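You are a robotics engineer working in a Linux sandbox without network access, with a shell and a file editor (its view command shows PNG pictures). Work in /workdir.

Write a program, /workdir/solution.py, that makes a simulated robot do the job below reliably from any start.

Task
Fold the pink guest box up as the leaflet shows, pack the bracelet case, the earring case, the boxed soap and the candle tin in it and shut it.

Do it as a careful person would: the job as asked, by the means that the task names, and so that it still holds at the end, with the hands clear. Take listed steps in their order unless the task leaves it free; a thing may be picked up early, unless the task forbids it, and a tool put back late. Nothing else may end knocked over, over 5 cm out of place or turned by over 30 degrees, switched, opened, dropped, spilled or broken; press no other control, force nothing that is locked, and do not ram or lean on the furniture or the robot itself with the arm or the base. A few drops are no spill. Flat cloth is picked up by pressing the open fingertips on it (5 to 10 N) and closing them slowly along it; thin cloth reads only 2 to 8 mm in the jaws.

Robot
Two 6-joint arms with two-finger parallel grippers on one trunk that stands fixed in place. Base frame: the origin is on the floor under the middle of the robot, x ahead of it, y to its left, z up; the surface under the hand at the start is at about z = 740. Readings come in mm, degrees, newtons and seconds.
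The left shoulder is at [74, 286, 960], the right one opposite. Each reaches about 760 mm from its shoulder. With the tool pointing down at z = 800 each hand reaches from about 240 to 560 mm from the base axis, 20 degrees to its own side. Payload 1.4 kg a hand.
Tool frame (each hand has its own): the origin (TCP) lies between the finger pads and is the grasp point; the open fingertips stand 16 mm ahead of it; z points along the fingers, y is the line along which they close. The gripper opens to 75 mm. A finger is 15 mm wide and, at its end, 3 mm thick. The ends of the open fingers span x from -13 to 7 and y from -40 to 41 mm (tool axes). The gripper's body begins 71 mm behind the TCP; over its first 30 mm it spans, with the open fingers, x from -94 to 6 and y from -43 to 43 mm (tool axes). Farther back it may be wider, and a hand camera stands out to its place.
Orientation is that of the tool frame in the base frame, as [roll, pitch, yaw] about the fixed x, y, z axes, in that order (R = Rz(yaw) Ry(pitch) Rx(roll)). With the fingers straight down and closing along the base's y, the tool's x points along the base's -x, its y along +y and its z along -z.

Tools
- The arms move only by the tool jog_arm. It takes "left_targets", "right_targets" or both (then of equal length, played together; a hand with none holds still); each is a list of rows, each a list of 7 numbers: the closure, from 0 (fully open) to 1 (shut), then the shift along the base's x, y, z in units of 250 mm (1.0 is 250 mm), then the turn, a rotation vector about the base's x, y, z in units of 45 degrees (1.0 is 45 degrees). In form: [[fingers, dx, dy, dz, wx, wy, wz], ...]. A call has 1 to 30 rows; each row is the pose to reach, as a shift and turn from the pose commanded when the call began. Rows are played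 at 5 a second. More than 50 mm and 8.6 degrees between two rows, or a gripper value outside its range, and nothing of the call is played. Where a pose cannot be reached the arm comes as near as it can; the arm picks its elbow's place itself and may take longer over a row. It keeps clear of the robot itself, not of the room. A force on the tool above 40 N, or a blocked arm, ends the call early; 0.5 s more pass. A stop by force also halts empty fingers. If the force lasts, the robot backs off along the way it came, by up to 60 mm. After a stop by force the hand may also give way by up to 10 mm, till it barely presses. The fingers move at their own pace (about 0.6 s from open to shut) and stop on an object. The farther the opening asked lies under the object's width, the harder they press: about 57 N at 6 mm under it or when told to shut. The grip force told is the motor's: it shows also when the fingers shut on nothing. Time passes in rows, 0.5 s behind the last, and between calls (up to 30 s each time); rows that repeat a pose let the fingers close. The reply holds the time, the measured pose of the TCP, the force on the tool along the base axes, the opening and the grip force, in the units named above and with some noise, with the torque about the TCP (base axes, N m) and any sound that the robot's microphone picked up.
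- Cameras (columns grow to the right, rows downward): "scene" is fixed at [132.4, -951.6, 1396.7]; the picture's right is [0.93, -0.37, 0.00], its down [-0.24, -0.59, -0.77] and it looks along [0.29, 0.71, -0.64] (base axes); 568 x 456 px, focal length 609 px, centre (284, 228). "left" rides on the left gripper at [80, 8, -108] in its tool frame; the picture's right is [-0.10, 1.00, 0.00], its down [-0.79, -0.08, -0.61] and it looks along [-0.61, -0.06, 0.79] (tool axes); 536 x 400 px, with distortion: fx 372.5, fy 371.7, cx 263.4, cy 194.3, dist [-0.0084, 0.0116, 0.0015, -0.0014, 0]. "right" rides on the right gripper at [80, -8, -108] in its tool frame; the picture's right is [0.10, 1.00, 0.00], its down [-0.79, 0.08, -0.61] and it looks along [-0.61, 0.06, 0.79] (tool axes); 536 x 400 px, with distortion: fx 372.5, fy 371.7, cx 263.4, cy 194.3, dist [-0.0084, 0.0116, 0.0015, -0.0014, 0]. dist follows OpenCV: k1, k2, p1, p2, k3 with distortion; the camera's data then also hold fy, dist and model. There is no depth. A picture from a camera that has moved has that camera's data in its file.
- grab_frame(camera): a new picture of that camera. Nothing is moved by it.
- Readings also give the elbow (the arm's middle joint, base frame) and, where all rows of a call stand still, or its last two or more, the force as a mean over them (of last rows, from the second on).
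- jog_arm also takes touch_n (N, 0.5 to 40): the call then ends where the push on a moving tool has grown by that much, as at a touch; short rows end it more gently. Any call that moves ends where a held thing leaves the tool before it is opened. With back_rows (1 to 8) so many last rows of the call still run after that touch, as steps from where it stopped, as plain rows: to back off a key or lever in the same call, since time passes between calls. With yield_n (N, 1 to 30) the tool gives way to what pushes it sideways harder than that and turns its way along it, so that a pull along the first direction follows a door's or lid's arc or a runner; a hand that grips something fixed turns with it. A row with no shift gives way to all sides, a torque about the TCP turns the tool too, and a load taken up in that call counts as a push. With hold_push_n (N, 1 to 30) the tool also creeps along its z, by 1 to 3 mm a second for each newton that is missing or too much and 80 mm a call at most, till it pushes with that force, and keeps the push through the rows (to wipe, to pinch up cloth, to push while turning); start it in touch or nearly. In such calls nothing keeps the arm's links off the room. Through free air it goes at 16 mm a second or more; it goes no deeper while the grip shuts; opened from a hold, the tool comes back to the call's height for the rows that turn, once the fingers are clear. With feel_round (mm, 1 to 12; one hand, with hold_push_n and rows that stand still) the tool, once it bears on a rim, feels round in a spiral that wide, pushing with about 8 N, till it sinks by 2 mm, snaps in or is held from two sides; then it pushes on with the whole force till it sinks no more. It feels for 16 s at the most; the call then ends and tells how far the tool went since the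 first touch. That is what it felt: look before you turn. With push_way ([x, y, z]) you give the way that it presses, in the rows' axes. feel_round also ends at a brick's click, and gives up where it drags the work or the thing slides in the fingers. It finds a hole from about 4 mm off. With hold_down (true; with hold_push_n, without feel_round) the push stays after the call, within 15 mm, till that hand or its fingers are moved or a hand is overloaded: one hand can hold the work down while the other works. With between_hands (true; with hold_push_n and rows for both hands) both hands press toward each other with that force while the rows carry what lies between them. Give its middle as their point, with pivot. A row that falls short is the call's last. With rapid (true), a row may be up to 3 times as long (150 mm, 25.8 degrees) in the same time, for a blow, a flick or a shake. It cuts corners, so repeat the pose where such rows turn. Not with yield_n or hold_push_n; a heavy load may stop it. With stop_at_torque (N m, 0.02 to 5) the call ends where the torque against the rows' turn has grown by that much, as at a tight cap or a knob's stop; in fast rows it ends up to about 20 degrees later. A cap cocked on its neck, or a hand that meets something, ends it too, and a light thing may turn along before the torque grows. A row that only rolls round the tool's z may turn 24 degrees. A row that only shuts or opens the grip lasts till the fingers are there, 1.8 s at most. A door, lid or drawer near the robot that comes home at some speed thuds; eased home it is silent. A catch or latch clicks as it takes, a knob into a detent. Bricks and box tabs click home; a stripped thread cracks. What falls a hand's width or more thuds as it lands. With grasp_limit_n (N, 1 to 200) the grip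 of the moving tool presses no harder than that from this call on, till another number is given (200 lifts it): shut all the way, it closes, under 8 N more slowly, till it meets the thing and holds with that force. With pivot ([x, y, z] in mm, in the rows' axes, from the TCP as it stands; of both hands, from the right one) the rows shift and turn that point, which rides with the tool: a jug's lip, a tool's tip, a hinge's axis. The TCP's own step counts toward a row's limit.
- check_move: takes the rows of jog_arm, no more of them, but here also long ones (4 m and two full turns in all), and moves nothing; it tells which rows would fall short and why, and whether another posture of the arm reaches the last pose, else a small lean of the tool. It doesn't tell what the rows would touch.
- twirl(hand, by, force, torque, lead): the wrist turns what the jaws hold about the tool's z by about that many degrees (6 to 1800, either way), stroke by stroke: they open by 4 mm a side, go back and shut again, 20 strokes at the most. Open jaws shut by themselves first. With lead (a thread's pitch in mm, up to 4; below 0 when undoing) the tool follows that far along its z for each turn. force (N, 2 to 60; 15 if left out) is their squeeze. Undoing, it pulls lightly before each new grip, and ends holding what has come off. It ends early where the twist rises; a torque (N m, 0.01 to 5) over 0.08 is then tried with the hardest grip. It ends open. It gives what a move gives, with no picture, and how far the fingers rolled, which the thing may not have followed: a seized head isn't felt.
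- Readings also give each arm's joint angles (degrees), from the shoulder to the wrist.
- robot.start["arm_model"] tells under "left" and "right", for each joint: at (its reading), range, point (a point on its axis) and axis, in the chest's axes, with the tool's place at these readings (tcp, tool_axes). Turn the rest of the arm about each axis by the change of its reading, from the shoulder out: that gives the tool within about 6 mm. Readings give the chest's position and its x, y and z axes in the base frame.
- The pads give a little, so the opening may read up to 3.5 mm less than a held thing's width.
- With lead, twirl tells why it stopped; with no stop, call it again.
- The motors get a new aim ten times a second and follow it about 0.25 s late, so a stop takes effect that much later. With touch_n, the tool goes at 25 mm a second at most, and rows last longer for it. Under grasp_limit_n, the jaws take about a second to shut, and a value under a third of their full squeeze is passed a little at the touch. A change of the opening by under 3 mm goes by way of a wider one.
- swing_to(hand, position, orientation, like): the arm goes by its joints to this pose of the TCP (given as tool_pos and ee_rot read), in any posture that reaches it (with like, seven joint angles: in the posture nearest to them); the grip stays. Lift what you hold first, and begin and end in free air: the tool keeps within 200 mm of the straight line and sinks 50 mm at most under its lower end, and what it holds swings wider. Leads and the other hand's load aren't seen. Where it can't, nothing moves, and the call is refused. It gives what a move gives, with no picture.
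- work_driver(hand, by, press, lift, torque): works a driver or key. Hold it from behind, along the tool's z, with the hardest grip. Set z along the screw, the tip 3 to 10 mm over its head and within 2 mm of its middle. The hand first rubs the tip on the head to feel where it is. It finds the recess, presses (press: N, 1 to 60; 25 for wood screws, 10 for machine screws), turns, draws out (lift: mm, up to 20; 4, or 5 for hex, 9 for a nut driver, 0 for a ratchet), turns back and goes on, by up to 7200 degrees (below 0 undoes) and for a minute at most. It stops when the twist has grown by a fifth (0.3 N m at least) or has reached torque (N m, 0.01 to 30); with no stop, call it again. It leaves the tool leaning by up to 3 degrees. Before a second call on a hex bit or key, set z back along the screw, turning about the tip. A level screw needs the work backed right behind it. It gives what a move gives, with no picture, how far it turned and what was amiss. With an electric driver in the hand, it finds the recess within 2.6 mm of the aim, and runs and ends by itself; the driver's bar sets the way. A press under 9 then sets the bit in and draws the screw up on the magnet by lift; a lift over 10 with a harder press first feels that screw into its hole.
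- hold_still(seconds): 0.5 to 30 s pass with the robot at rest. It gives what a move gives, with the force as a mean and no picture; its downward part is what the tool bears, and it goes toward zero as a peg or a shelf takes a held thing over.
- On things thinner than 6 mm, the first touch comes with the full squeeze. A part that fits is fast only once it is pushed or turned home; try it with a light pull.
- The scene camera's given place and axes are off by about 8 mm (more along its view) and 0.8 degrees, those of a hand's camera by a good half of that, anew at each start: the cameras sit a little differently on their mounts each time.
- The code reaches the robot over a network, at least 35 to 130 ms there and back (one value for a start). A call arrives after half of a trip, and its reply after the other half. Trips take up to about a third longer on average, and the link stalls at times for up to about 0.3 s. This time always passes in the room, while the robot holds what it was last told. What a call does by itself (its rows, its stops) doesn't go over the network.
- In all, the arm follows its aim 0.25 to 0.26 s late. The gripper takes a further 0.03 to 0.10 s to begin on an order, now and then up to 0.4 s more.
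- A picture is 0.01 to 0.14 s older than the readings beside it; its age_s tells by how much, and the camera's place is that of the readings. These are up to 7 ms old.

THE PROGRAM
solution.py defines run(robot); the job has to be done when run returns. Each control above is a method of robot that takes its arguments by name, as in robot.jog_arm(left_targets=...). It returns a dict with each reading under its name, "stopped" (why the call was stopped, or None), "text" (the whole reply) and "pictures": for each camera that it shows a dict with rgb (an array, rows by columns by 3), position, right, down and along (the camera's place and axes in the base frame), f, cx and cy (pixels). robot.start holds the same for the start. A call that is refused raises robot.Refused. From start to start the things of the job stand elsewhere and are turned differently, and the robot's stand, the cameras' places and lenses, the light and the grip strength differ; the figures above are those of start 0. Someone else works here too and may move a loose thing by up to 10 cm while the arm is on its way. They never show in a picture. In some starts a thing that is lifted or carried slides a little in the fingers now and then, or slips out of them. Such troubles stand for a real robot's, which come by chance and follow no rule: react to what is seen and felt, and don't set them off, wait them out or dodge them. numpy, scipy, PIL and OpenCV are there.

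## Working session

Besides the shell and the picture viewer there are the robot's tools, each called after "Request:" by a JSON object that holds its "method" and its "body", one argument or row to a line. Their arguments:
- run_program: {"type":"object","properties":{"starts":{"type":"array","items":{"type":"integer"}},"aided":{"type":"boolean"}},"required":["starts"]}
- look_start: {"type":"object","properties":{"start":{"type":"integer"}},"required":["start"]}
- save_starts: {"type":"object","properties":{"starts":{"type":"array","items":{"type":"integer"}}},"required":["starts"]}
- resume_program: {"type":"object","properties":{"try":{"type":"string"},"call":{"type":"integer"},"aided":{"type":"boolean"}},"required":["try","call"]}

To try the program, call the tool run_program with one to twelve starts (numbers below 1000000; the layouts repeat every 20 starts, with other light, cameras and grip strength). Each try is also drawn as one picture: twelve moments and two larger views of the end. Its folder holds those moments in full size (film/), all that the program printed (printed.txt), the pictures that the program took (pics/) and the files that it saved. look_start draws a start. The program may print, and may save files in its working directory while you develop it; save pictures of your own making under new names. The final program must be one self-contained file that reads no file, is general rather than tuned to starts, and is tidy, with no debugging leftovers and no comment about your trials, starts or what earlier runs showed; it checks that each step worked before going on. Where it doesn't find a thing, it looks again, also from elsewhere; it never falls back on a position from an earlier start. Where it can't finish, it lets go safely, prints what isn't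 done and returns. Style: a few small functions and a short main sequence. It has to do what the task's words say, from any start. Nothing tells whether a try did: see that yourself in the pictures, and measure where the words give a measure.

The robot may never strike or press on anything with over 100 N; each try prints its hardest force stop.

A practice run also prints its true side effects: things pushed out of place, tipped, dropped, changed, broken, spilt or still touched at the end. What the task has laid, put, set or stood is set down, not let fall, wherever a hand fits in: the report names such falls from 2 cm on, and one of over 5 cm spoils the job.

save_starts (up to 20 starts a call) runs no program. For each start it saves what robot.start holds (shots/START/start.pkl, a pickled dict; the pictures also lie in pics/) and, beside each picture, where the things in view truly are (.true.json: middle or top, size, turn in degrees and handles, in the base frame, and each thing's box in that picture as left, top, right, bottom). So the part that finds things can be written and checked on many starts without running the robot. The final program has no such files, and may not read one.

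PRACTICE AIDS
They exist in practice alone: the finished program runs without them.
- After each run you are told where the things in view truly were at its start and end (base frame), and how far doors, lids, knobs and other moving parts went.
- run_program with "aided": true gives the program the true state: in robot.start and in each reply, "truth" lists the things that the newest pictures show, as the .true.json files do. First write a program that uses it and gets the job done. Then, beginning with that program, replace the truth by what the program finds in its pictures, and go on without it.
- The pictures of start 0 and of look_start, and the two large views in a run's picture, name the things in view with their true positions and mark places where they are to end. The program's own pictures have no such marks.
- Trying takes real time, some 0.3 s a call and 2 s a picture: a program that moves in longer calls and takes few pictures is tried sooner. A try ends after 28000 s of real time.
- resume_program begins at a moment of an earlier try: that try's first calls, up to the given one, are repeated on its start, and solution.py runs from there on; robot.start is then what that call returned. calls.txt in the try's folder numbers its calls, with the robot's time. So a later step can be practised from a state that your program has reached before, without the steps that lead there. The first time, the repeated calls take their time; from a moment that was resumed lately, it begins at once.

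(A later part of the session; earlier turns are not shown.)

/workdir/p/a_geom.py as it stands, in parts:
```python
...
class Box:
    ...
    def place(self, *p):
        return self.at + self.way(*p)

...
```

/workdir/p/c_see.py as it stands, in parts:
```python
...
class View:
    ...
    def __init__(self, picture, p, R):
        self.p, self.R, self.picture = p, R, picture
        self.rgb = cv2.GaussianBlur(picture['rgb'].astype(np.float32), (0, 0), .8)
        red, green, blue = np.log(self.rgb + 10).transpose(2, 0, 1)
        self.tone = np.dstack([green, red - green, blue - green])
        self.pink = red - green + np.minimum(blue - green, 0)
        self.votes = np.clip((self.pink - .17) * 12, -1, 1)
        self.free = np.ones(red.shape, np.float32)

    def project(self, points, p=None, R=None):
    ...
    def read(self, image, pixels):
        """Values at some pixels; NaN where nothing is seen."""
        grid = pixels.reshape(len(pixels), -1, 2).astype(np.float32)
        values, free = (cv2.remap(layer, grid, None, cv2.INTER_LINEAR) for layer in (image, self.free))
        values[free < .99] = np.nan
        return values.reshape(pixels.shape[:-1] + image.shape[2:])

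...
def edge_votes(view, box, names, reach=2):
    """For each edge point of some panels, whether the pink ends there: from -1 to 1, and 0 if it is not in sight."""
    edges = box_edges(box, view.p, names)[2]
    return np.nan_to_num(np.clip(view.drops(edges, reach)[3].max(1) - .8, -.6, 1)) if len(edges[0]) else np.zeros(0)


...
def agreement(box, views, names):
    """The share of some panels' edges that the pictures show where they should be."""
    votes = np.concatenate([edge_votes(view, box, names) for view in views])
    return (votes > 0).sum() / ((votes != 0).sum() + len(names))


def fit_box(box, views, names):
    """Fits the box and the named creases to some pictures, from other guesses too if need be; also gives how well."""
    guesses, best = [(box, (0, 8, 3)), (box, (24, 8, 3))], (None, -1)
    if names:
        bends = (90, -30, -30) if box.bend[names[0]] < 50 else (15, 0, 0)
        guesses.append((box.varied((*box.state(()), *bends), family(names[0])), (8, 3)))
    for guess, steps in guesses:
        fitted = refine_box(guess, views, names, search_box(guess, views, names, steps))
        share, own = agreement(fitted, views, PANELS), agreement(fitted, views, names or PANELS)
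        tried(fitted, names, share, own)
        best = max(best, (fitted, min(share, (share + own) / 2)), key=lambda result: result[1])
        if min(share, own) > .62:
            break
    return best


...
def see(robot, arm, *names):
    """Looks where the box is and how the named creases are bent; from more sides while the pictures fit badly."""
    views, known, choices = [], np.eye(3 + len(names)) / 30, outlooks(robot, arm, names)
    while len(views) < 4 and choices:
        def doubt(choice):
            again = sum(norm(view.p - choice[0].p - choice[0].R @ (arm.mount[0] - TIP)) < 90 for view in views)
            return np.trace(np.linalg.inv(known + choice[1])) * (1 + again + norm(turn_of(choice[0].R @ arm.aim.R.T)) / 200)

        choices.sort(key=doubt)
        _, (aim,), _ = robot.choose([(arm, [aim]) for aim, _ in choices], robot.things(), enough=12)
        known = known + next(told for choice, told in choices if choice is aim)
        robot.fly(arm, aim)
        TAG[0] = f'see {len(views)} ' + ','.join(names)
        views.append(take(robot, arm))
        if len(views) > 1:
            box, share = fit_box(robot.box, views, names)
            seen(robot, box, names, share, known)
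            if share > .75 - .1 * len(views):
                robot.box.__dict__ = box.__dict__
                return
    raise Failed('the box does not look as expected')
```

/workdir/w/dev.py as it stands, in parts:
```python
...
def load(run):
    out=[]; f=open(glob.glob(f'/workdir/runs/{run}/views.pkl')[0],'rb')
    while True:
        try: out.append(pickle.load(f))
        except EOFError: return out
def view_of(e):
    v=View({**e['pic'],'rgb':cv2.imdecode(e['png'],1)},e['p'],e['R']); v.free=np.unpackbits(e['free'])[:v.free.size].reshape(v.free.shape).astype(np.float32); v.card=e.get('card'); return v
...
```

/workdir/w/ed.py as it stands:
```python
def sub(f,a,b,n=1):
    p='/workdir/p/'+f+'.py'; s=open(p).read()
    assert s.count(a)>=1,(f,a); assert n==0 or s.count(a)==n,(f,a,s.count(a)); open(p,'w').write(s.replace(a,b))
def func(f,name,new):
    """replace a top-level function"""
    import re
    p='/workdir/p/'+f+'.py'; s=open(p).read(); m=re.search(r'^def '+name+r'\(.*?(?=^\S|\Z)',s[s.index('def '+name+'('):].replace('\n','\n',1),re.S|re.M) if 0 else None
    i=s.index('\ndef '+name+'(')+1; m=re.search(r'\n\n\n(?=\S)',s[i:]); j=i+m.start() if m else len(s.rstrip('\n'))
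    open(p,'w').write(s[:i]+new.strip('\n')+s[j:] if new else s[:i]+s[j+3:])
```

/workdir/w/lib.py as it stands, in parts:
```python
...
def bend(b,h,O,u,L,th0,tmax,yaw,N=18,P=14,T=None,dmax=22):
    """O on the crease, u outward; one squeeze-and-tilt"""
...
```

View /workdir/w/a.png

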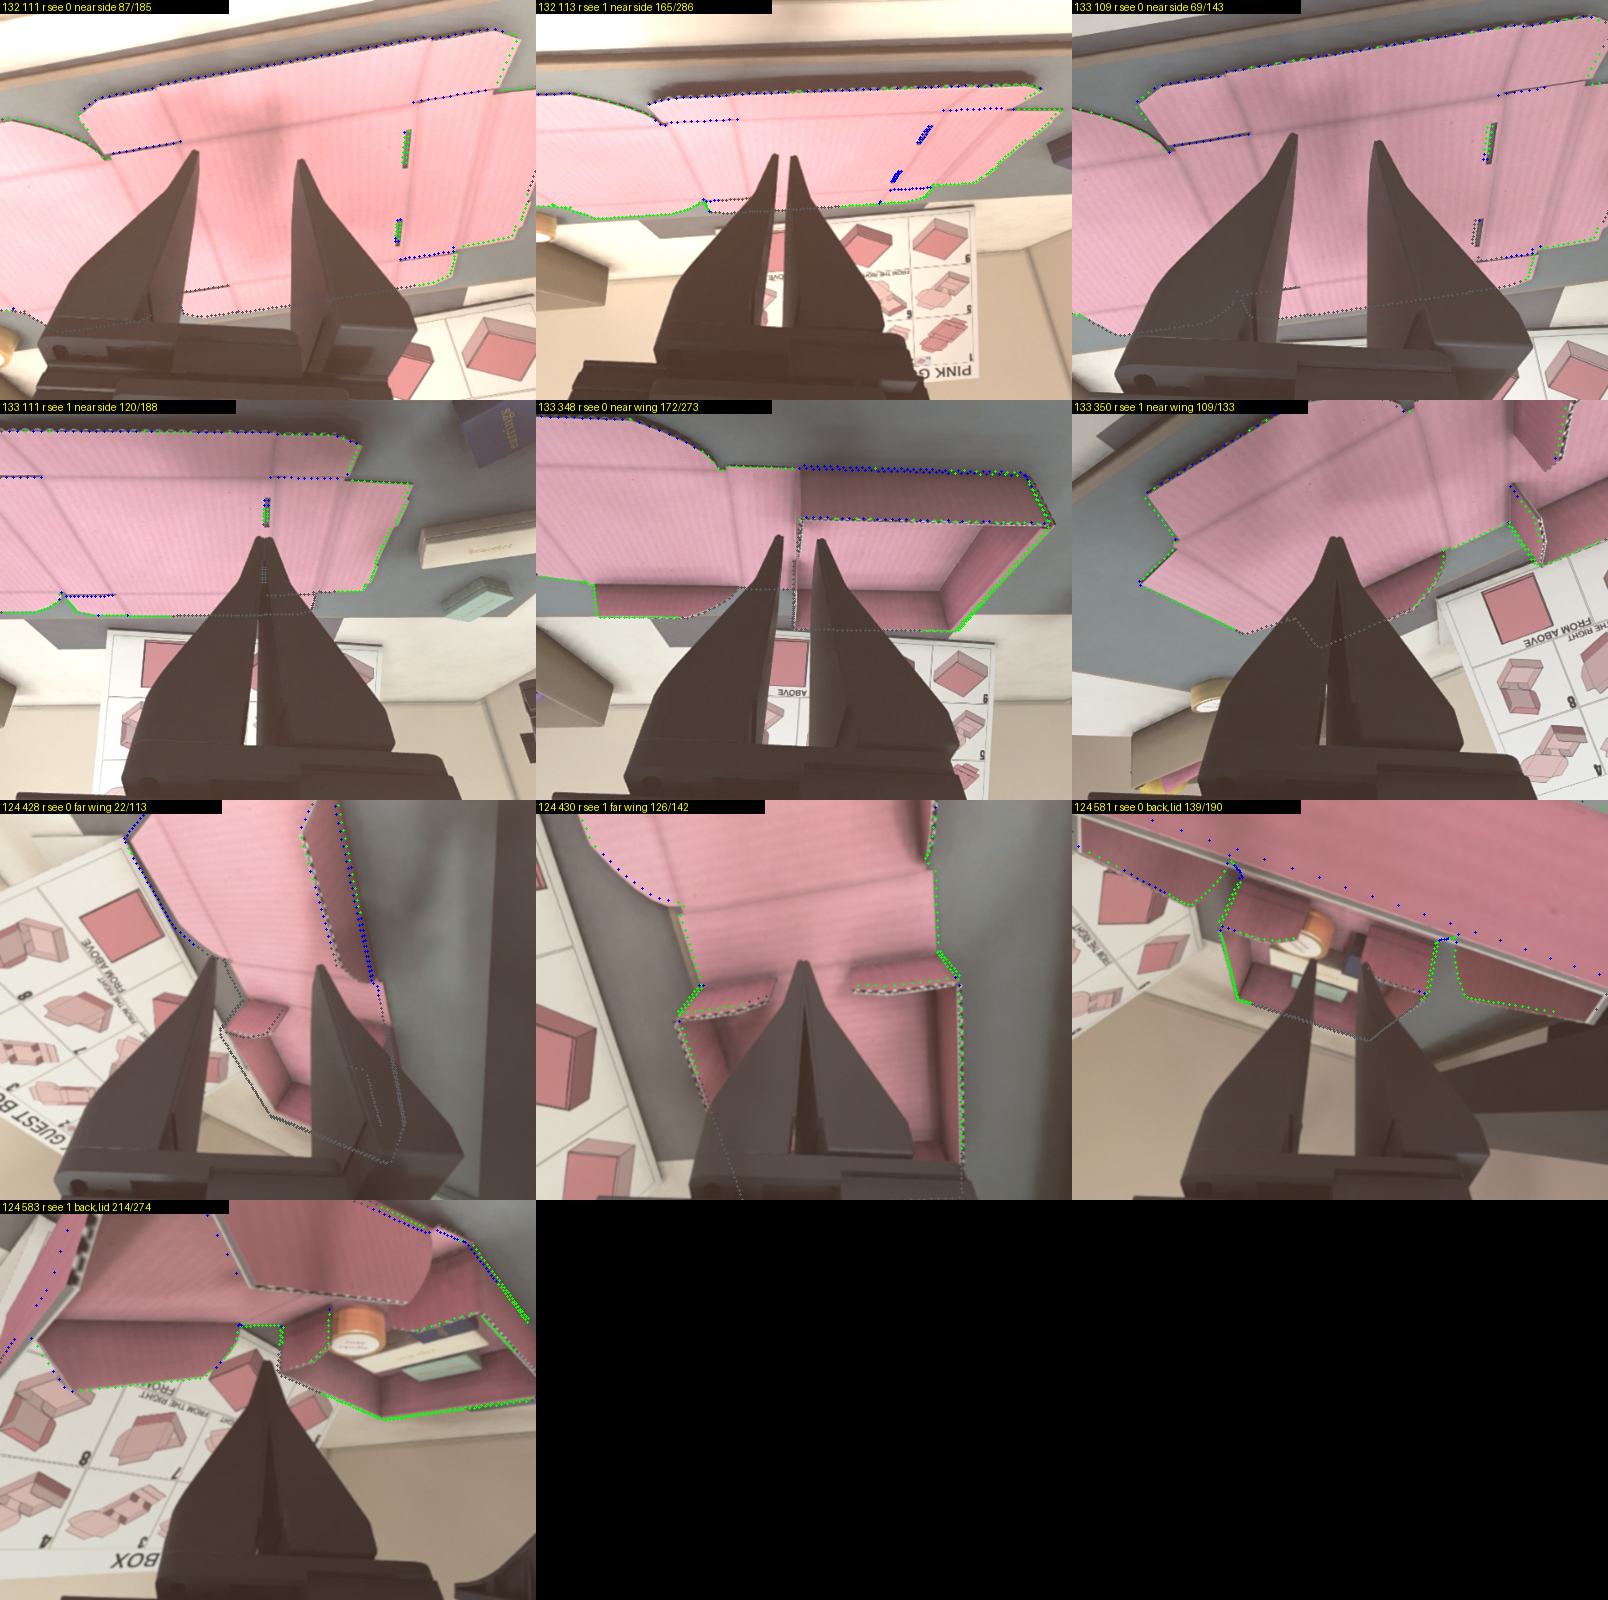

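```bash
cd /workdir; cat > w/t47.py <<'E'
import sys,os; os.chdir('/tmp/x'); sys.path.insert(0,'/workdir/w')
from dev import *
np.set_printoptions(precision=2)
for d in sorted(glob.glob('/workdir/runs/046*')+glob.glob('/workdir/runs/053*')):
    run=os.path.basename(d); es=[e for e in load(run) if e['tag'].startswith(('cal','see'))][:44]; s=run[-3:]
    for arm in ('left','right'):
        vals=[];bg=[]
        for e in [e for e in es if e['arm']==arm][2::2]:
            v=view_of(e); box=Box(); box.at,box.yaw,b=e['box']; box.bend.update(b)
            P=np.array([box.place(x,y,0) for x in range(-70,71,10) for y in range(-300,80,10)]); px=v.project(P)
            c=np.c_[v.read(v.rgb,px),v.read(v.pink,px)]; c=c[np.isfinite(c).all(1)]
            if len(c)>20: vals.append(np.r_[np.median(c,0),np.percentile(c[:,3],5)])
        if vals:
            vals=np.array(vals); k=vals[:,4].argmin(); s+=f' | {vals[k,:3].round(0)} pink med {np.median(vals[:,3]):.2f} worst view {vals[k,3]:.2f} p5 {vals[k,4]:.2f}'
    print(s,flush=True)
E
python3 w/t47.py
```

```text
100 | [214. 156. 156.] pink med 0.30 worst view 0.30 p5 0.28
102 | [231. 181. 192.] pink med 0.27 worst view 0.23 p5 0.21 | [197. 142. 147.] pink med 0.30 worst view 0.30 p5 0.24
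105 | [209. 150. 152.] pink med 0.31 worst view 0.31 p5 0.28 | [225. 167. 172.] pink med 0.30 worst view 0.27 p5 0.24
108 | [228. 161. 167.] pink med 0.33 worst view 0.33 p5 0.30 | [211. 162. 172.] pink med 0.24 worst view 0.24 p5 0.20
110 | [253. 198. 207.] pink med 0.28 worst view 0.23 p5 0.17 | [197. 142. 141.] pink med 0.30 worst view 0.28 p5 0.23
111 | [244. 182. 186.] pink med 0.27 worst view 0.28 p5 0.24 | [193. 143. 150.] pink med 0.29 worst view 0.28 p5 0.26
115 | [205. 146. 149.] pink med 0.32 worst view 0.32 p5 0.30
119 | [199. 147. 151.] pink med 0.29 worst view 0.29 p5 0.27 | [201. 151. 158.] pink med 0.26 worst view 0.26 p5 0.23
121 | [221. 159. 163.] pink med 0.31 worst view 0.31 p5 0.29 | [212. 150. 152.] pink med 0.32 worst view 0.32 p5 0.31
123 | [242. 179. 183.] pink med 0.30 worst view 0.29 p5 0.27 | [223. 165. 173.] pink med 0.29 worst view 0.29 p5 0.26
124 | [204. 152. 154.] pink med 0.28 worst view 0.28 p5 0.23 | [239. 176. 180.] pink med 0.29 worst view 0.29 p5 0.24
126 | [199. 145. 147.] pink med 0.29 worst view 0.28 p5 0.26 | [230. 170. 177.] pink med 0.31 worst view 0.29 p5 0.26
127 | [152. 115. 115.] pink med 0.28 worst view 0.29 p5 0.16 | [223. 164. 167.] pink med 0.31 worst view 0.28 p5 0.26
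132 | [190. 136. 141.] pink med 0.30 worst view 0.31 p5 0.16 | [255. 212. 214.] pink med 0.24 worst view 0.18 p5 0.00
133 | [125.  86.  83.] pink med 0.29 worst view 0.29 p5 0.24 | [197. 146. 157.] pink med 0.27 worst view 0.27 p5 0.20
137 | [224. 163. 169.] pink med 0.31 worst view 0.30 p5 0.28 | [190. 137. 142.] pink med 0.30 worst view 0.30 p5 0.26
```

```bash
cd /workdir; cat > /tmp/e5.py <<'E'
import sys; sys.path.insert(0,'/workdir/w')
from ed import *
sub('c_see','''        self.pink = red - green + np.minimum(blue - green, 0)
''','''        washed_out = np.clip((self.rgb[..., 0] - 246) / 7, 0, 1) * np.clip((self.rgb[..., 1] - 190) / 30, 0, 2)
        self.pink = (red - green + np.minimum(blue - green, 0)) * (1 + washed_out)
''')
sub('c_see','edge_votes(view, box, names) for view in views])\n    return (votes','edge_votes(view, box, names, 3) for view in views])\n    return (votes')
sub('c_see','(fitted, min(share, (share + own) / 2))','(fitted, share)')
sub('c_see','if min(share, own) > .62:','if share > .62 and own > .45:')
sub('c_see','share > .75 - .1 * len(views)','share > .72 - .08 * len(views)')
E
python3 /tmp/e5.py; (python3 w/dry.py 7 > /tmp/d1.txt 2>&1 &);  python3 w/t43.py /tmp/b2.pkl 053_start132 2>&1 | head -7; sleep 45; tail -3 /tmp/d1.txt; rm -rf w/p_058; cp -r p w/p_058
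```

```text
132 99 ['Sn'] 0.66 [-1.6  0.2  0.1  1.5] [1.] 0.66/0.82 1.8
132 111 ['Sn'] 0.72 [ 0.6 -0.1 -0.1  2.2] [15.] 0.72/0.99 2.2
132 125 ['Sn', 'Efn', 'Ebn'] 0.73 [-0.4  0.2 -0.2 -0.7  1.4  0.8] [ 90. -36. -33.] 0.73/0.74 5.5
132 132 ['Sn'] 0.85 [-2.1  3.1 -0.1  0.1] [89.] 0.85/0.92 2.0
132 142 ['Sf'] 0.69 [-0.8  1.8 -0.4 -0.3] [0.] 0.69/0.89 1.5
132 152 ['Sf'] 0.79 [-0.3  1.8 -0.4  0.4] [5.] 0.79/0.98 1.4
132 162 ['Sf'] 0.68 [-0.7  1.8 -0.4  0.1] [17.] 0.68/0.97 1.4
```

```bash
sleep 30; cd /workdir; grep -v TIGHT /tmp/d1.txt | tail -8 | cut -c1-140
```

```text
     sweep right [   0.   -336.33    3.68] 0 [  0. -50.   0.] 0.0 
  room right 6.26 ['raise_lid']
  pick bracelet case left [-32.5  372.62   8.  ] 11 12 64.0
  pick earring case left [-82.75 473.52   1.  ] 100 12 70.0
  pick boxed soap left [110.01 343.13   8.  ] 1 12 75.0
  pick candle tin right [ 127.31 -384.28   10.  ] -61 24 75.0
  DONE 
  t 1153 87
```

Request:
{"method": "run_program", "body": {
  "starts": [141,143,144,152,153,159,151,155,148,154,147,142],
  "aided": true
}}

```text
start 141: the program ran to its end; ended at 1237 s after 546 calls; force stops 0; side effects: none; picture: runs/058_start141/film.png
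truly, at the start (base frame, mm): pink guest box middle [348.0, -128.0, 750.0], turned 180.0 degrees; bracelet case middle [362.0, 338.0, 751.0], turned 158.0 degrees; pink guest box inside top [348.0, -130.0, 752.0], turned 180.0 degrees; boxed soap middle [253.0, 223.0, 760.0], turned 48.0 degrees; candle tin middle [289.0, -539.0, 762.0], turned 160.0 degrees; packing board middle [348.0, -150.0, 744.0], turned -90.0 degrees; pink guest box back wall middle [348.0, -247.0, 750.0], turned to -0.0 degrees (shut 90.0, open 0.0); pink guest box right side middle [235.0, -128.0, 750.0], turned to 0.0 degrees (shut 90.0, open 0.0); pink guest box right back ear middle [235.0, -246.0, 750.0], turned to 0.0 degrees (shut 90.0, open 0.0); pink guest box left side middle [461.0, -128.0, 750.0], turned to 0.0 degrees (shut 90.0, open 0.0); pink guest box left back ear middle [461.0, -246.0, 750.0], turned to 0.0 degrees (shut 90.0, open 0.0); pink guest box right front ear middle [235.0, -11.0, 750.0], turned to -0.0 degrees (shut 90.0, open 0.0); pink guest box inner wall middle [348.0, 49.0, 750.0], turned to 0.0 degrees (shut 90.0, open 0.0); pink guest box wall top middle [348.0, 20.0, 750.0], turned to -0.0 degrees (shut 90.0, open 0.0); pink guest box front wall middle [348.0, -10.0, 750.0], turned to -0.0 degrees (shut 90.0, open 0.0); pink guest box lid middle [348.0, -360.0, 750.0], turned to 0.0 degrees (shut 90.0, open 0.0)
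truly, at the end (base frame, mm): pink guest box middle [382.0, -4.0, 750.0], turned 179.0 degrees; packing board middle [348.0, -150.0, 744.0], turned -90.0 degrees; pink guest box wall top middle [383.0, 84.0, 804.0], turned to 89.3 degrees (shut 90.0, open 0.0); pink guest box front wall middle [383.0, 87.0, 777.0], turned to 89.5 degrees (shut 90.0, open 0.0); pink guest box inner wall middle [383.0, 80.0, 777.0], turned to 89.9 degrees (shut 90.0, open 0.0); pink guest box lid flap middle [383.0, 76.0, 775.0], turned to 86.3 degrees (shut 90.0, open 0.0); pink guest box back wall middle [381.0, -97.0, 777.0], turned to 88.5 degrees (shut 90.0, open 0.0); pink guest box right side middle [295.0, -3.0, 777.0], turned to 89.6 degrees (shut 90.0, open 0.0); pink guest box lid middle [382.0, -11.0, 800.0], turned to 93.6 degrees (shut 90.0, open 0.0); pink guest box right lid wing middle [300.0, -7.0, 779.0], turned to 90.6 degrees (shut 90.0, open 0.0); pink guest box left side middle [468.0, -5.0, 777.0], turned to 90.4 degrees (shut 90.0, open 0.0); guest box leaflet middle [653.0, -70.0, 873.0], turned -96.0 degrees
truly, parts that move: pink guest box back wall turns from 90 (shut) to 0 (open) degrees: -0 at the start, -0.2 to 90.5 on the way, 88.5 at the end; pink guest box right side turns from 90 (shut) to 0 (open) degrees: 0 at the start, 0 to 159.5 on the way, 89.6 at the end; pink guest box right back ear turns from 90 (shut) to 0 (open) degrees: 0 at the start, -73.4 to 156.9 on the way, 89.5 at the end; pink guest box left side turns from 90 (shut) to 0 (open) degrees: 0 at the start, 0 to 160.3 on the way, 90.4 at the end; pink guest box left back ear turns from 90 (shut) to 0 (open) degrees: 0 at the start, -76.1 to 157.2 on the way, 90.6 at the end; pink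 guest box right front ear turns from 90 (shut) to 0 (open) degrees: -0 at the start, -73.5 to 149.6 on the way, 89.6 at the end; pink guest box inner wall turns from 90 (shut) to 0 (open) degrees: 0 at the start, -1.2 to 111.1 on the way, 89.9 at the end; pink guest box wall top turns from 90 (shut) to 0 (open) degrees: -0 at the start, -0 to 97.4 on the way, 89.3 at the end

start 143: the program ran to its end; ended at 1363 s after 622 calls; force stops 1, the hardest at 40 N; side effects: none; picture: runs/058_start143/film.png
truly, at the start (base frame, mm): pink guest box middle [298.0, -178.0, 750.0], turned 180.0 degrees; bracelet case middle [278.0, 227.0, 760.0], turned -147.0 degrees; pink guest box inside top [298.0, -180.0, 752.0], turned 180.0 degrees; earring case middle [258.0, 77.0, 762.0], turned -139.0 degrees; boxed soap middle [481.0, 60.0, 756.0], turned -156.0 degrees; candle tin middle [256.0, -619.0, 762.0], turned -97.0 degrees; pink guest box back wall middle [298.0, -297.0, 750.0], turned to -0.0 degrees (shut 90.0, open 0.0); pink guest box inner wall middle [298.0, -1.0, 750.0], turned to 0.0 degrees (shut 90.0, open 0.0); pink guest box wall top middle [298.0, -30.0, 750.0], turned to -0.0 degrees (shut 90.0, open 0.0); packing board middle [298.0, -200.0, 744.0], turned -90.0 degrees; pink guest box right back ear middle [185.0, -296.0, 750.0], turned to 0.0 degrees (shut 90.0, open 0.0); pink guest box front wall middle [298.0, -60.0, 750.0], turned to -0.0 degrees (shut 90.0, open 0.0); pink guest box left back ear middle [411.0, -296.0, 750.0], turned to 0.0 degrees (shut 90.0, open 0.0); pink guest box right side middle [185.0, -178.0, 750.0], turned to -0.0 degrees (shut 90.0, open 0.0); pink guest box right front ear middle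 [185.0, -61.0, 750.0], turned to -0.0 degrees (shut 90.0, open 0.0); pink guest box lid middle [298.0, -410.0, 750.0], turned to 0.0 degrees (shut 90.0, open 0.0)
truly, at the end (base frame, mm): pink guest box middle [377.0, -20.0, 750.0], turned 180.0 degrees; pink guest box inside top [377.0, -21.0, 752.0], turned 180.0 degrees; packing board middle [298.0, -200.0, 744.0], turned -90.0 degrees; pink guest box wall top middle [378.0, 69.0, 804.0], turned to 88.2 degrees (shut 90.0, open 0.0); pink guest box front wall middle [378.0, 72.0, 777.0], turned to 89.5 degrees (shut 90.0, open 0.0); pink guest box inner wall middle [378.0, 65.0, 778.0], turned to 91.0 degrees (shut 90.0, open 0.0); pink guest box lid flap middle [378.0, 60.0, 776.0], turned to 85.8 degrees (shut 90.0, open 0.0); pink guest box back wall middle [377.0, -112.0, 777.0], turned to 87.7 degrees (shut 90.0, open 0.0); pink guest box lid middle [377.0, -27.0, 801.0], turned to 94.0 degrees (shut 90.0, open 0.0); guest box leaflet middle [598.0, -251.0, 873.0], turned -97.0 degrees; pink guest box right side middle [291.0, -19.0, 777.0], turned to 89.6 degrees (shut 90.0, open 0.0); pink guest box right lid wing middle [295.0, -23.0, 780.0], turned to 89.9 degrees (shut 90.0, open 0.0); pink guest box left side middle [464.0, -20.0, 777.0], turned to 89.6 degrees (shut 90.0, open 0.0); pink guest box left lid wing middle [460.0, -25.0, 780.0], turned to 88.9 degrees (shut 90.0, open 0.0)
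truly, parts that move: pink guest box back wall turns from 90 (shut) to 0 (open) degrees: -0 at the start, -0.2 to 90.5 on the way, 87.7 at the end; pink guest box inner wall turns from 90 (shut) to 0 (open) degrees: 0 at the start, 0 to 111.3 on the way, 91 at the end; pink guest box wall top turns from 90 (shut) to 0 (open) degrees: -0 at the start, -0 to 97.2 on the way, 88.2 at the end; pink guest box right back ear turns from 90 (shut) to 0 (open) degrees: 0 at the start, -57.6 to 157.4 on the way, 89.5 at the end; pink guest box front wall turns from 90 (shut) to 0 (open) degrees: -0 at the start, -0.3 to 90.5 on the way, 89.5 at the end; pink guest box left back ear turns from 90 (shut) to 0 (open) degrees: 0 at the start, -35.7 to 157.4 on the way, 89.5 at the end; pink guest box right side turns from 90 (shut) to 0 (open) degrees: -0 at the start, -0 to 154.9 on the way, 89.6 at the end; pink guest box right front ear turns from 90 (shut) to 0 (open) degrees: -0 at the start, -57.7 to 150.1 on the way, 89.6 at the end

start 144: the program ran to its end; ended at 1776 s after 691 calls; force stops 1, the hardest at 43 N; side effects: none; picture: runs/058_start144/film.png
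truly, at the start (base frame, mm): pink guest box middle [282.0, -139.0, 750.0], turned 180.0 degrees; bracelet case middle [315.0, 296.0, 758.0], turned 128.0 degrees; pink guest box inside top [282.0, -141.0, 752.0], turned 180.0 degrees; earring case middle [276.0, 151.0, 762.0], turned -112.0 degrees; boxed soap middle [366.0, 106.0, 760.0], turned -152.0 degrees; candle tin middle [350.0, -575.0, 762.0], turned 50.0 degrees; pink guest box left back ear middle [394.0, -258.0, 750.0], turned to 0.0 degrees (shut 90.0, open 0.0); pink guest box back wall middle [281.0, -258.0, 750.0], turned to -0.0 degrees (shut 90.0, open 0.0); pink guest box left side middle [395.0, -140.0, 750.0], turned to -0.0 degrees (shut 90.0, open 0.0); packing board middle [282.0, -161.0, 744.0], turned -90.0 degrees; pink guest box inner wall middle [283.0, 38.0, 750.0], turned to 0.0 degrees (shut 90.0, open 0.0); pink guest box wall top middle [283.0, 9.0, 750.0], turned to -0.0 degrees (shut 90.0, open 0.0); pink guest box front wall middle [283.0, -21.0, 750.0], turned to -0.0 degrees (shut 90.0, open 0.0); pink guest box left lid wing middle [383.0, -375.0, 750.0], turned to 0.0 degrees (shut 90.0, open 0.0); pink guest box lid middle [281.0, -371.0, 750.0], turned to 0.0 degrees (shut 90.0, open 0.0); pink guest box left front ear middle [396.0, -23.0, 750.0], turned to -0.0 degrees (shut 90.0, open 0.0)
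truly, at the end (base frame, mm): pink guest box middle [406.0, -21.0, 753.0], turned -170.0 degrees; bracelet case middle [398.0, -4.0, 766.0], turned -174.0 degrees; pink guest box inside top [406.0, -23.0, 755.0], turned -170.0 degrees; earring case middle [362.0, -52.0, 772.0], turned 96.0 degrees; boxed soap middle [390.0, 38.0, 767.0], turned 10.0 degrees; candle tin middle [434.0, -48.0, 765.0], turned 170.0 degrees; pink guest box right lid wing middle [366.0, -204.0, 846.0], turned to 98.2 degrees (shut 90.0, open 0.0); pink guest box lid flap middle [458.0, -233.0, 917.0], turned to 70.7 degrees (shut 90.0, open 0.0); pink guest box lid middle [445.0, -206.0, 826.0], turned to 60.6 degrees (shut 90.0, open 0.0); pink guest box right back ear middle [367.0, -118.0, 784.0], turned to 90.0 degrees (shut 90.0, open 0.0); pink guest box wall top middle [395.0, 66.0, 808.0], turned to 84.9 degrees (shut 90.0, open 0.0); packing board middle [282.0, -161.0, 744.0], turned -90.0 degrees; pink guest box left lid wing middle [524.0, -175.0, 832.0], turned to 90.3 degrees (shut 90.0, open 0.0); pink guest box front wall middle [392.0, 69.0, 781.0], turned to 89.5 degrees (shut 90.0, open 0.0); pink guest box inner wall middle [394.0, 62.0, 782.0], turned to 94.3 degrees (shut 90.0, open 0.0); pink guest box back wall middle [427.0, -138.0, 751.0], turned to 0.0 degrees (shut 90.0, open 0.0)
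truly, parts that move: pink guest box left back ear turns from 90 (shut) to 0 (open) degrees: 0 at the start, -74.6 to 172 on the way, 103.3 at the end; pink guest box back wall turns from 90 (shut) to 0 (open) degrees: -0 at the start, -2.1 to 44.2 on the way, 0 at the end; pink guest box left side turns from 90 (shut) to 0 (open) degrees: -0 at the start, -0 to 159.9 on the way, 88.9 at the end; pink guest box inner wall turns from 90 (shut) to 0 (open) degrees: 0 at the start, -0.1 to 116.8 on the way, 94.3 at the end; pink guest box wall top turns from 90 (shut) to 0 (open) degrees: -0 at the start, -0 to 97.1 on the way, 84.9 at the end; pink guest box front wall turns from 90 (shut) to 0 (open) degrees: -0 at the start, -0.3 to 90.5 on the way, 89.5 at the end; pink guest box left lid wing turns from 90 (shut) to 0 (open) degrees: 0 at the start, 0 to 155.6 on the way, 90.3 at the end; pink guest box lid turns from 90 (shut) to 0 (open) degrees: 0 at the start, -0.2 to 124 on the way, 60.6 at the end

start 152: the program ran to its end; ended at 1139 s after 496 calls; force stops 0; side effects: none; picture: runs/058_start152/film.png
truly, at the start (base frame, mm): pink guest box middle [493.0, -57.0, 750.0], turned 179.0 degrees; bracelet case middle [379.0, 294.0, 760.0], turned -4.0 degrees; pink guest box inside top [493.0, -58.0, 752.0], turned 179.0 degrees; earring case middle [471.0, 206.0, 762.0], turned -119.0 degrees; boxed soap middle [572.0, 376.0, 757.0], turned -115.0 degrees; candle tin middle [606.0, -427.0, 762.0], turned -88.0 degrees; pink guest box right side middle [380.0, -55.0, 750.0], turned to -0.0 degrees (shut 90.0, open 0.0); pink guest box right back ear middle [379.0, -173.0, 750.0], turned to 0.0 degrees (shut 90.0, open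 0.0); pink guest box right front ear middle [381.0, 62.0, 750.0], turned to -0.0 degrees (shut 90.0, open 0.0); packing board middle [493.0, -78.0, 744.0], turned -91.0 degrees; pink guest box back wall middle [492.0, -175.0, 750.0], turned to -0.0 degrees (shut 90.0, open 0.0); pink guest box right lid wing middle [388.0, -290.0, 750.0], turned to 0.0 degrees (shut 90.0, open 0.0); pink guest box front wall middle [494.0, 62.0, 750.0], turned to -0.0 degrees (shut 90.0, open 0.0); pink guest box wall top middle [495.0, 91.0, 750.0], turned to -0.0 degrees (shut 90.0, open 0.0); pink guest box lid middle [490.0, -288.0, 750.0], turned to 0.0 degrees (shut 90.0, open 0.0); pink guest box inner wall middle [495.0, 121.0, 750.0], turned to 0.0 degrees (shut 90.0, open 0.0)
truly, at the end (base frame, mm): pink guest box middle [415.0, 27.0, 750.0], turned 179.0 degrees; pink guest box wall top middle [416.0, 115.0, 804.0], turned to 89.0 degrees (shut 90.0, open 0.0); pink guest box front wall middle [416.0, 119.0, 777.0], turned to 89.5 degrees (shut 90.0, open 0.0); pink guest box back wall middle [413.0, -65.0, 777.0], turned to 89.3 degrees (shut 90.0, open 0.0); pink guest box inner wall middle [416.0, 112.0, 777.0], turned to 90.2 degrees (shut 90.0, open 0.0); pink guest box lid flap middle [416.0, 108.0, 775.0], turned to 87.2 degrees (shut 90.0, open 0.0); packing board middle [493.0, -78.0, 744.0], turned -91.0 degrees; pink guest box lid middle [414.0, 21.0, 800.0], turned to 92.9 degrees (shut 90.0, open 0.0); pink guest box right side middle [328.0, 28.0, 777.0], turned to 89.5 degrees (shut 90.0, open 0.0); pink guest box right lid wing middle [333.0, 25.0, 779.0], turned to 90.7 degrees (shut 90.0, open 0.0); pink guest box left side middle [501.0, 25.0,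 777.0], turned to 89.6 degrees (shut 90.0, open 0.0)
truly, parts that move: pink guest box right side turns from 90 (shut) to 0 (open) degrees: -0 at the start, -0 to 148.9 on the way, 89.5 at the end; pink guest box right back ear turns from 90 (shut) to 0 (open) degrees: 0 at the start, -29.6 to 157 on the way, 89.6 at the end; pink guest box right front ear turns from 90 (shut) to 0 (open) degrees: -0 at the start, -29.2 to 149.9 on the way, 89.6 at the end; pink guest box back wall turns from 90 (shut) to 0 (open) degrees: -0 at the start, -0.7 to 90.5 on the way, 89.3 at the end; pink guest box right lid wing turns from 90 (shut) to 0 (open) degrees: 0 at the start, 0 to 159.9 on the way, 90.7 at the end; pink guest box front wall turns from 90 (shut) to 0 (open) degrees: -0 at the start, -0.8 to 90.5 on the way, 89.5 at the end; pink guest box wall top turns from 90 (shut) to 0 (open) degrees: -0 at the start, -0 to 97.7 on the way, 89 at the end; pink guest box lid turns from 90 (shut) to 0 (open) degrees: 0 at the start, -1.3 to 92.9 on the way, 92.9 at the end

start 153: the program ran to its end; ended at 1430 s after 583 calls; force stops 0; side effects: none; picture: runs/058_start153/film.png
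truly, at the start (base frame, mm): pink guest box middle [398.0, -78.0, 750.0], turned 180.0 degrees; bracelet case middle [375.0, 212.0, 760.0], turned 105.0 degrees; pink guest box inside top [398.0, -80.0, 752.0], turned 180.0 degrees; earring case middle [251.0, 156.0, 762.0], turned -141.0 degrees; boxed soap middle [488.0, 259.0, 760.0], turned 160.0 degrees; candle tin middle [533.0, -512.0, 762.0], turned 7.0 degrees; pink guest box right side middle [285.0, -78.0, 750.0], turned to 0.0 degrees (shut 90.0, open 0.0); pink guest box right back ear middle [285.0, -196.0, 750.0], turned to 0.0 degrees (shut 90.0, open 0.0); pink guest box right front ear middle [285.0, 39.0, 750.0], turned to -0.0 degrees (shut 90.0, open 0.0); pink guest box inner wall middle [398.0, 99.0, 750.0], turned to 0.0 degrees (shut 90.0, open 0.0); packing board middle [398.0, -100.0, 744.0], turned -90.0 degrees; pink guest box back wall middle [398.0, -197.0, 750.0], turned to -0.0 degrees (shut 90.0, open 0.0); pink guest box wall top middle [398.0, 70.0, 750.0], turned to -0.0 degrees (shut 90.0, open 0.0); pink guest box front wall middle [398.0, 40.0, 750.0], turned to -0.0 degrees (shut 90.0, open 0.0); pink guest box right lid wing middle [295.0, -313.0, 750.0], turned to 0.0 degrees (shut 90.0, open 0.0); pink guest box lid middle [398.0, -310.0, 750.0], turned to 0.0 degrees (shut 90.0, open 0.0)
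truly, at the end (base frame, mm): pink guest box middle [396.0, -33.0, 750.0], turned 176.0 degrees; bracelet case middle [336.0, 300.0, 760.0], turned 0.0 degrees; pink guest box inside top [396.0, -35.0, 752.0], turned 176.0 degrees; earring case middle [251.0, 155.0, 762.0], turned -141.0 degrees; boxed soap middle [488.0, 258.0, 760.0], turned 160.0 degrees; candle tin middle [533.0, -513.0, 762.0], turned 7.0 degrees; pink guest box right back ear middle [333.0, -118.0, 777.0], turned to 89.4 degrees (shut 90.0, open 0.0); pink guest box back wall middle [388.0, -151.0, 751.0], turned to 0.0 degrees (shut 90.0, open 0.0); pink guest box right lid wing middle [295.0, -262.0, 771.0], turned to 79.9 degrees (shut 90.0, open 0.0); pink guest box left back ear middle [447.0, -125.0, 777.0], turned to 89.8 degrees (shut 90.0, open 0.0); pink guest box wall top middle [402.0, 55.0, 804.0], turned to 89.3 degrees (shut 90.0, open 0.0); pink guest box right side middle [310.0, -27.0, 777.0], turned to 89.9 degrees (shut 90.0, open 0.0); packing board middle [398.0, -101.0, 744.0], turned -90.0 degrees; pink guest box right front ear middle [345.0, 59.0, 777.0], turned to 89.6 degrees (shut 90.0, open 0.0); pink guest box lid middle [380.0, -264.0, 751.0], turned to -0.0 degrees (shut 90.0, open 0.0); pink guest box front wall middle [403.0, 58.0, 777.0], turned to 89.5 degrees (shut 90.0, open 0.0)
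truly, parts that move: pink guest box right side turns from 90 (shut) to 0 (open) degrees: 0 at the start, 0 to 159.6 on the way, 89.9 at the end; pink guest box right back ear turns from 90 (shut) to 0 (open) degrees: 0 at the start, -73.6 to 156.9 on the way, 89.4 at the end; pink guest box right front ear turns from 90 (shut) to 0 (open) degrees: -0 at the start, -73.7 to 150.1 on the way, 89.6 at the end; pink guest box inner wall turns from 90 (shut) to 0 (open) degrees: 0 at the start, -0.1 to 111.4 on the way, 90 at the end; pink guest box back wall turns from 90 (shut) to 0 (open) degrees: -0 at the start, -0.2 to 0.4 on the way, 0 at the end; pink guest box wall top turns from 90 (shut) to 0 (open) degrees: -0 at the start, -0 to 97.1 on the way, 89.3 at the end; pink guest box front wall turns from 90 (shut) to 0 (open) degrees: -0 at the start, -0.3 to 90.5 on the way, 89.5 at the end; pink guest box right lid wing turns from 90 (shut) to 0 (open) degrees: 0 at the start, 0 to 160.8 on the way, 79.9 at the end

start 159: the program ran to its end; ended at 1410 s after 646 calls; force stops 3, the hardest at 40 N; side effects: none; picture: runs/058_start159/film.png
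truly, at the start (base frame, mm): pink guest box middle [498.0, -78.0, 750.0], turned 180.0 degrees; bracelet case middle [628.0, 296.0, 760.0], turned 0.0 degrees; pink guest box inside top [498.0, -80.0, 752.0], turned 180.0 degrees; earring case middle [640.0, 125.0, 762.0], turned 93.0 degrees; boxed soap middle [393.0, 190.0, 760.0], turned 145.0 degrees; candle tin middle [511.0, -510.0, 762.0], turned -143.0 degrees; pink guest box right lid wing middle [395.0, -313.0, 750.0], turned to 0.0 degrees (shut 90.0, open 0.0); pink guest box lid flap middle [498.0, -418.0, 750.0], turned to 0.0 degrees (shut 90.0, open 0.0); pink guest box lid middle [498.0, -310.0, 750.0], turned to 0.0 degrees (shut 90.0, open 0.0); pink guest box right back ear middle [385.0, -196.0, 750.0], turned to 0.0 degrees (shut 90.0, open 0.0); ultrasonic cleaner plug middle [33.0, -760.0, 854.0], turned -90.0 degrees; pink guest box back wall middle [498.0, -197.0, 750.0], turned to -0.0 degrees (shut 90.0, open 0.0); pink guest box left lid wing middle [601.0, -313.0, 750.0], turned to 0.0 degrees (shut 90.0, open 0.0)
truly, at the end (base frame, mm): pink guest box middle [415.0, 29.0, 750.0], turned 179.0 degrees; pink guest box wall top middle [417.0, 117.0, 804.0], turned to 89.8 degrees (shut 90.0, open 0.0); pink guest box front wall middle [417.0, 121.0, 777.0], turned to 89.5 degrees (shut 90.0, open 0.0); pink guest box inner wall middle [417.0, 114.0, 777.0], turned to 89.4 degrees (shut 90.0, open 0.0); pink guest box lid flap middle [417.0, 109.0, 775.0], turned to 85.4 degrees (shut 90.0, open 0.0); pink guest box right back ear middle [355.0, -58.0, 777.0], turned to 89.9 degrees (shut 90.0, open 0.0); pink guest box back wall middle [413.0, -64.0, 777.0], turned to 87.8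 degrees (shut 90.0, open 0.0); packing board middle [498.0, -100.0, 744.0], turned -90.0 degrees; pink guest box lid middle [415.0, 22.0, 800.0], turned to 94.4 degrees (shut 90.0, open 0.0); pink guest box right side middle [328.0, 31.0, 777.0], turned to 89.8 degrees (shut 90.0, open 0.0); pink guest box right lid wing middle [333.0, 27.0, 779.0], turned to 90.1 degrees (shut 90.0, open 0.0); pink guest box left side middle [501.0, 27.0, 777.0], turned to 89.9 degrees (shut 90.0, open 0.0)
truly, parts that move: pink guest box right lid wing turns from 90 (shut) to 0 (open) degrees: 0 at the start, 0 to 161.3 on the way, 90.1 at the end; pink guest box lid flap turns from 90 (shut) to 0 (open) degrees: 0 at the start, 0 to 117.5 on the way, 85.4 at the end; pink guest box lid turns from 90 (shut) to 0 (open) degrees: 0 at the start, -1.3 to 94.4 on the way, 94.4 at the end; pink guest box right back ear turns from 90 (shut) to 0 (open) degrees: 0 at the start, -64.1 to 157.5 on the way, 89.9 at the end; pink guest box back wall turns from 90 (shut) to 0 (open) degrees: -0 at the start, -0.5 to 90.5 on the way, 87.8 at the end; pink guest box left lid wing turns from 90 (shut) to 0 (open) degrees: 0 at the start, 0 to 165.7 on the way, 96.6 at the end; pink guest box right front ear turns from 90 (shut) to 0 (open) degrees: -0 at the start, -67.3 to 150.1 on the way, 89.6 at the end; pink guest box inner wall turns from 90 (shut) to 0 (open) degrees: 0 at the start, 0 to 111.3 on the way, 89.4 at the end

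start 151: the program ran to its end; ended at 238 s after 141 calls; force stops 0; side effects: none; picture: runs/058_start151/film.png
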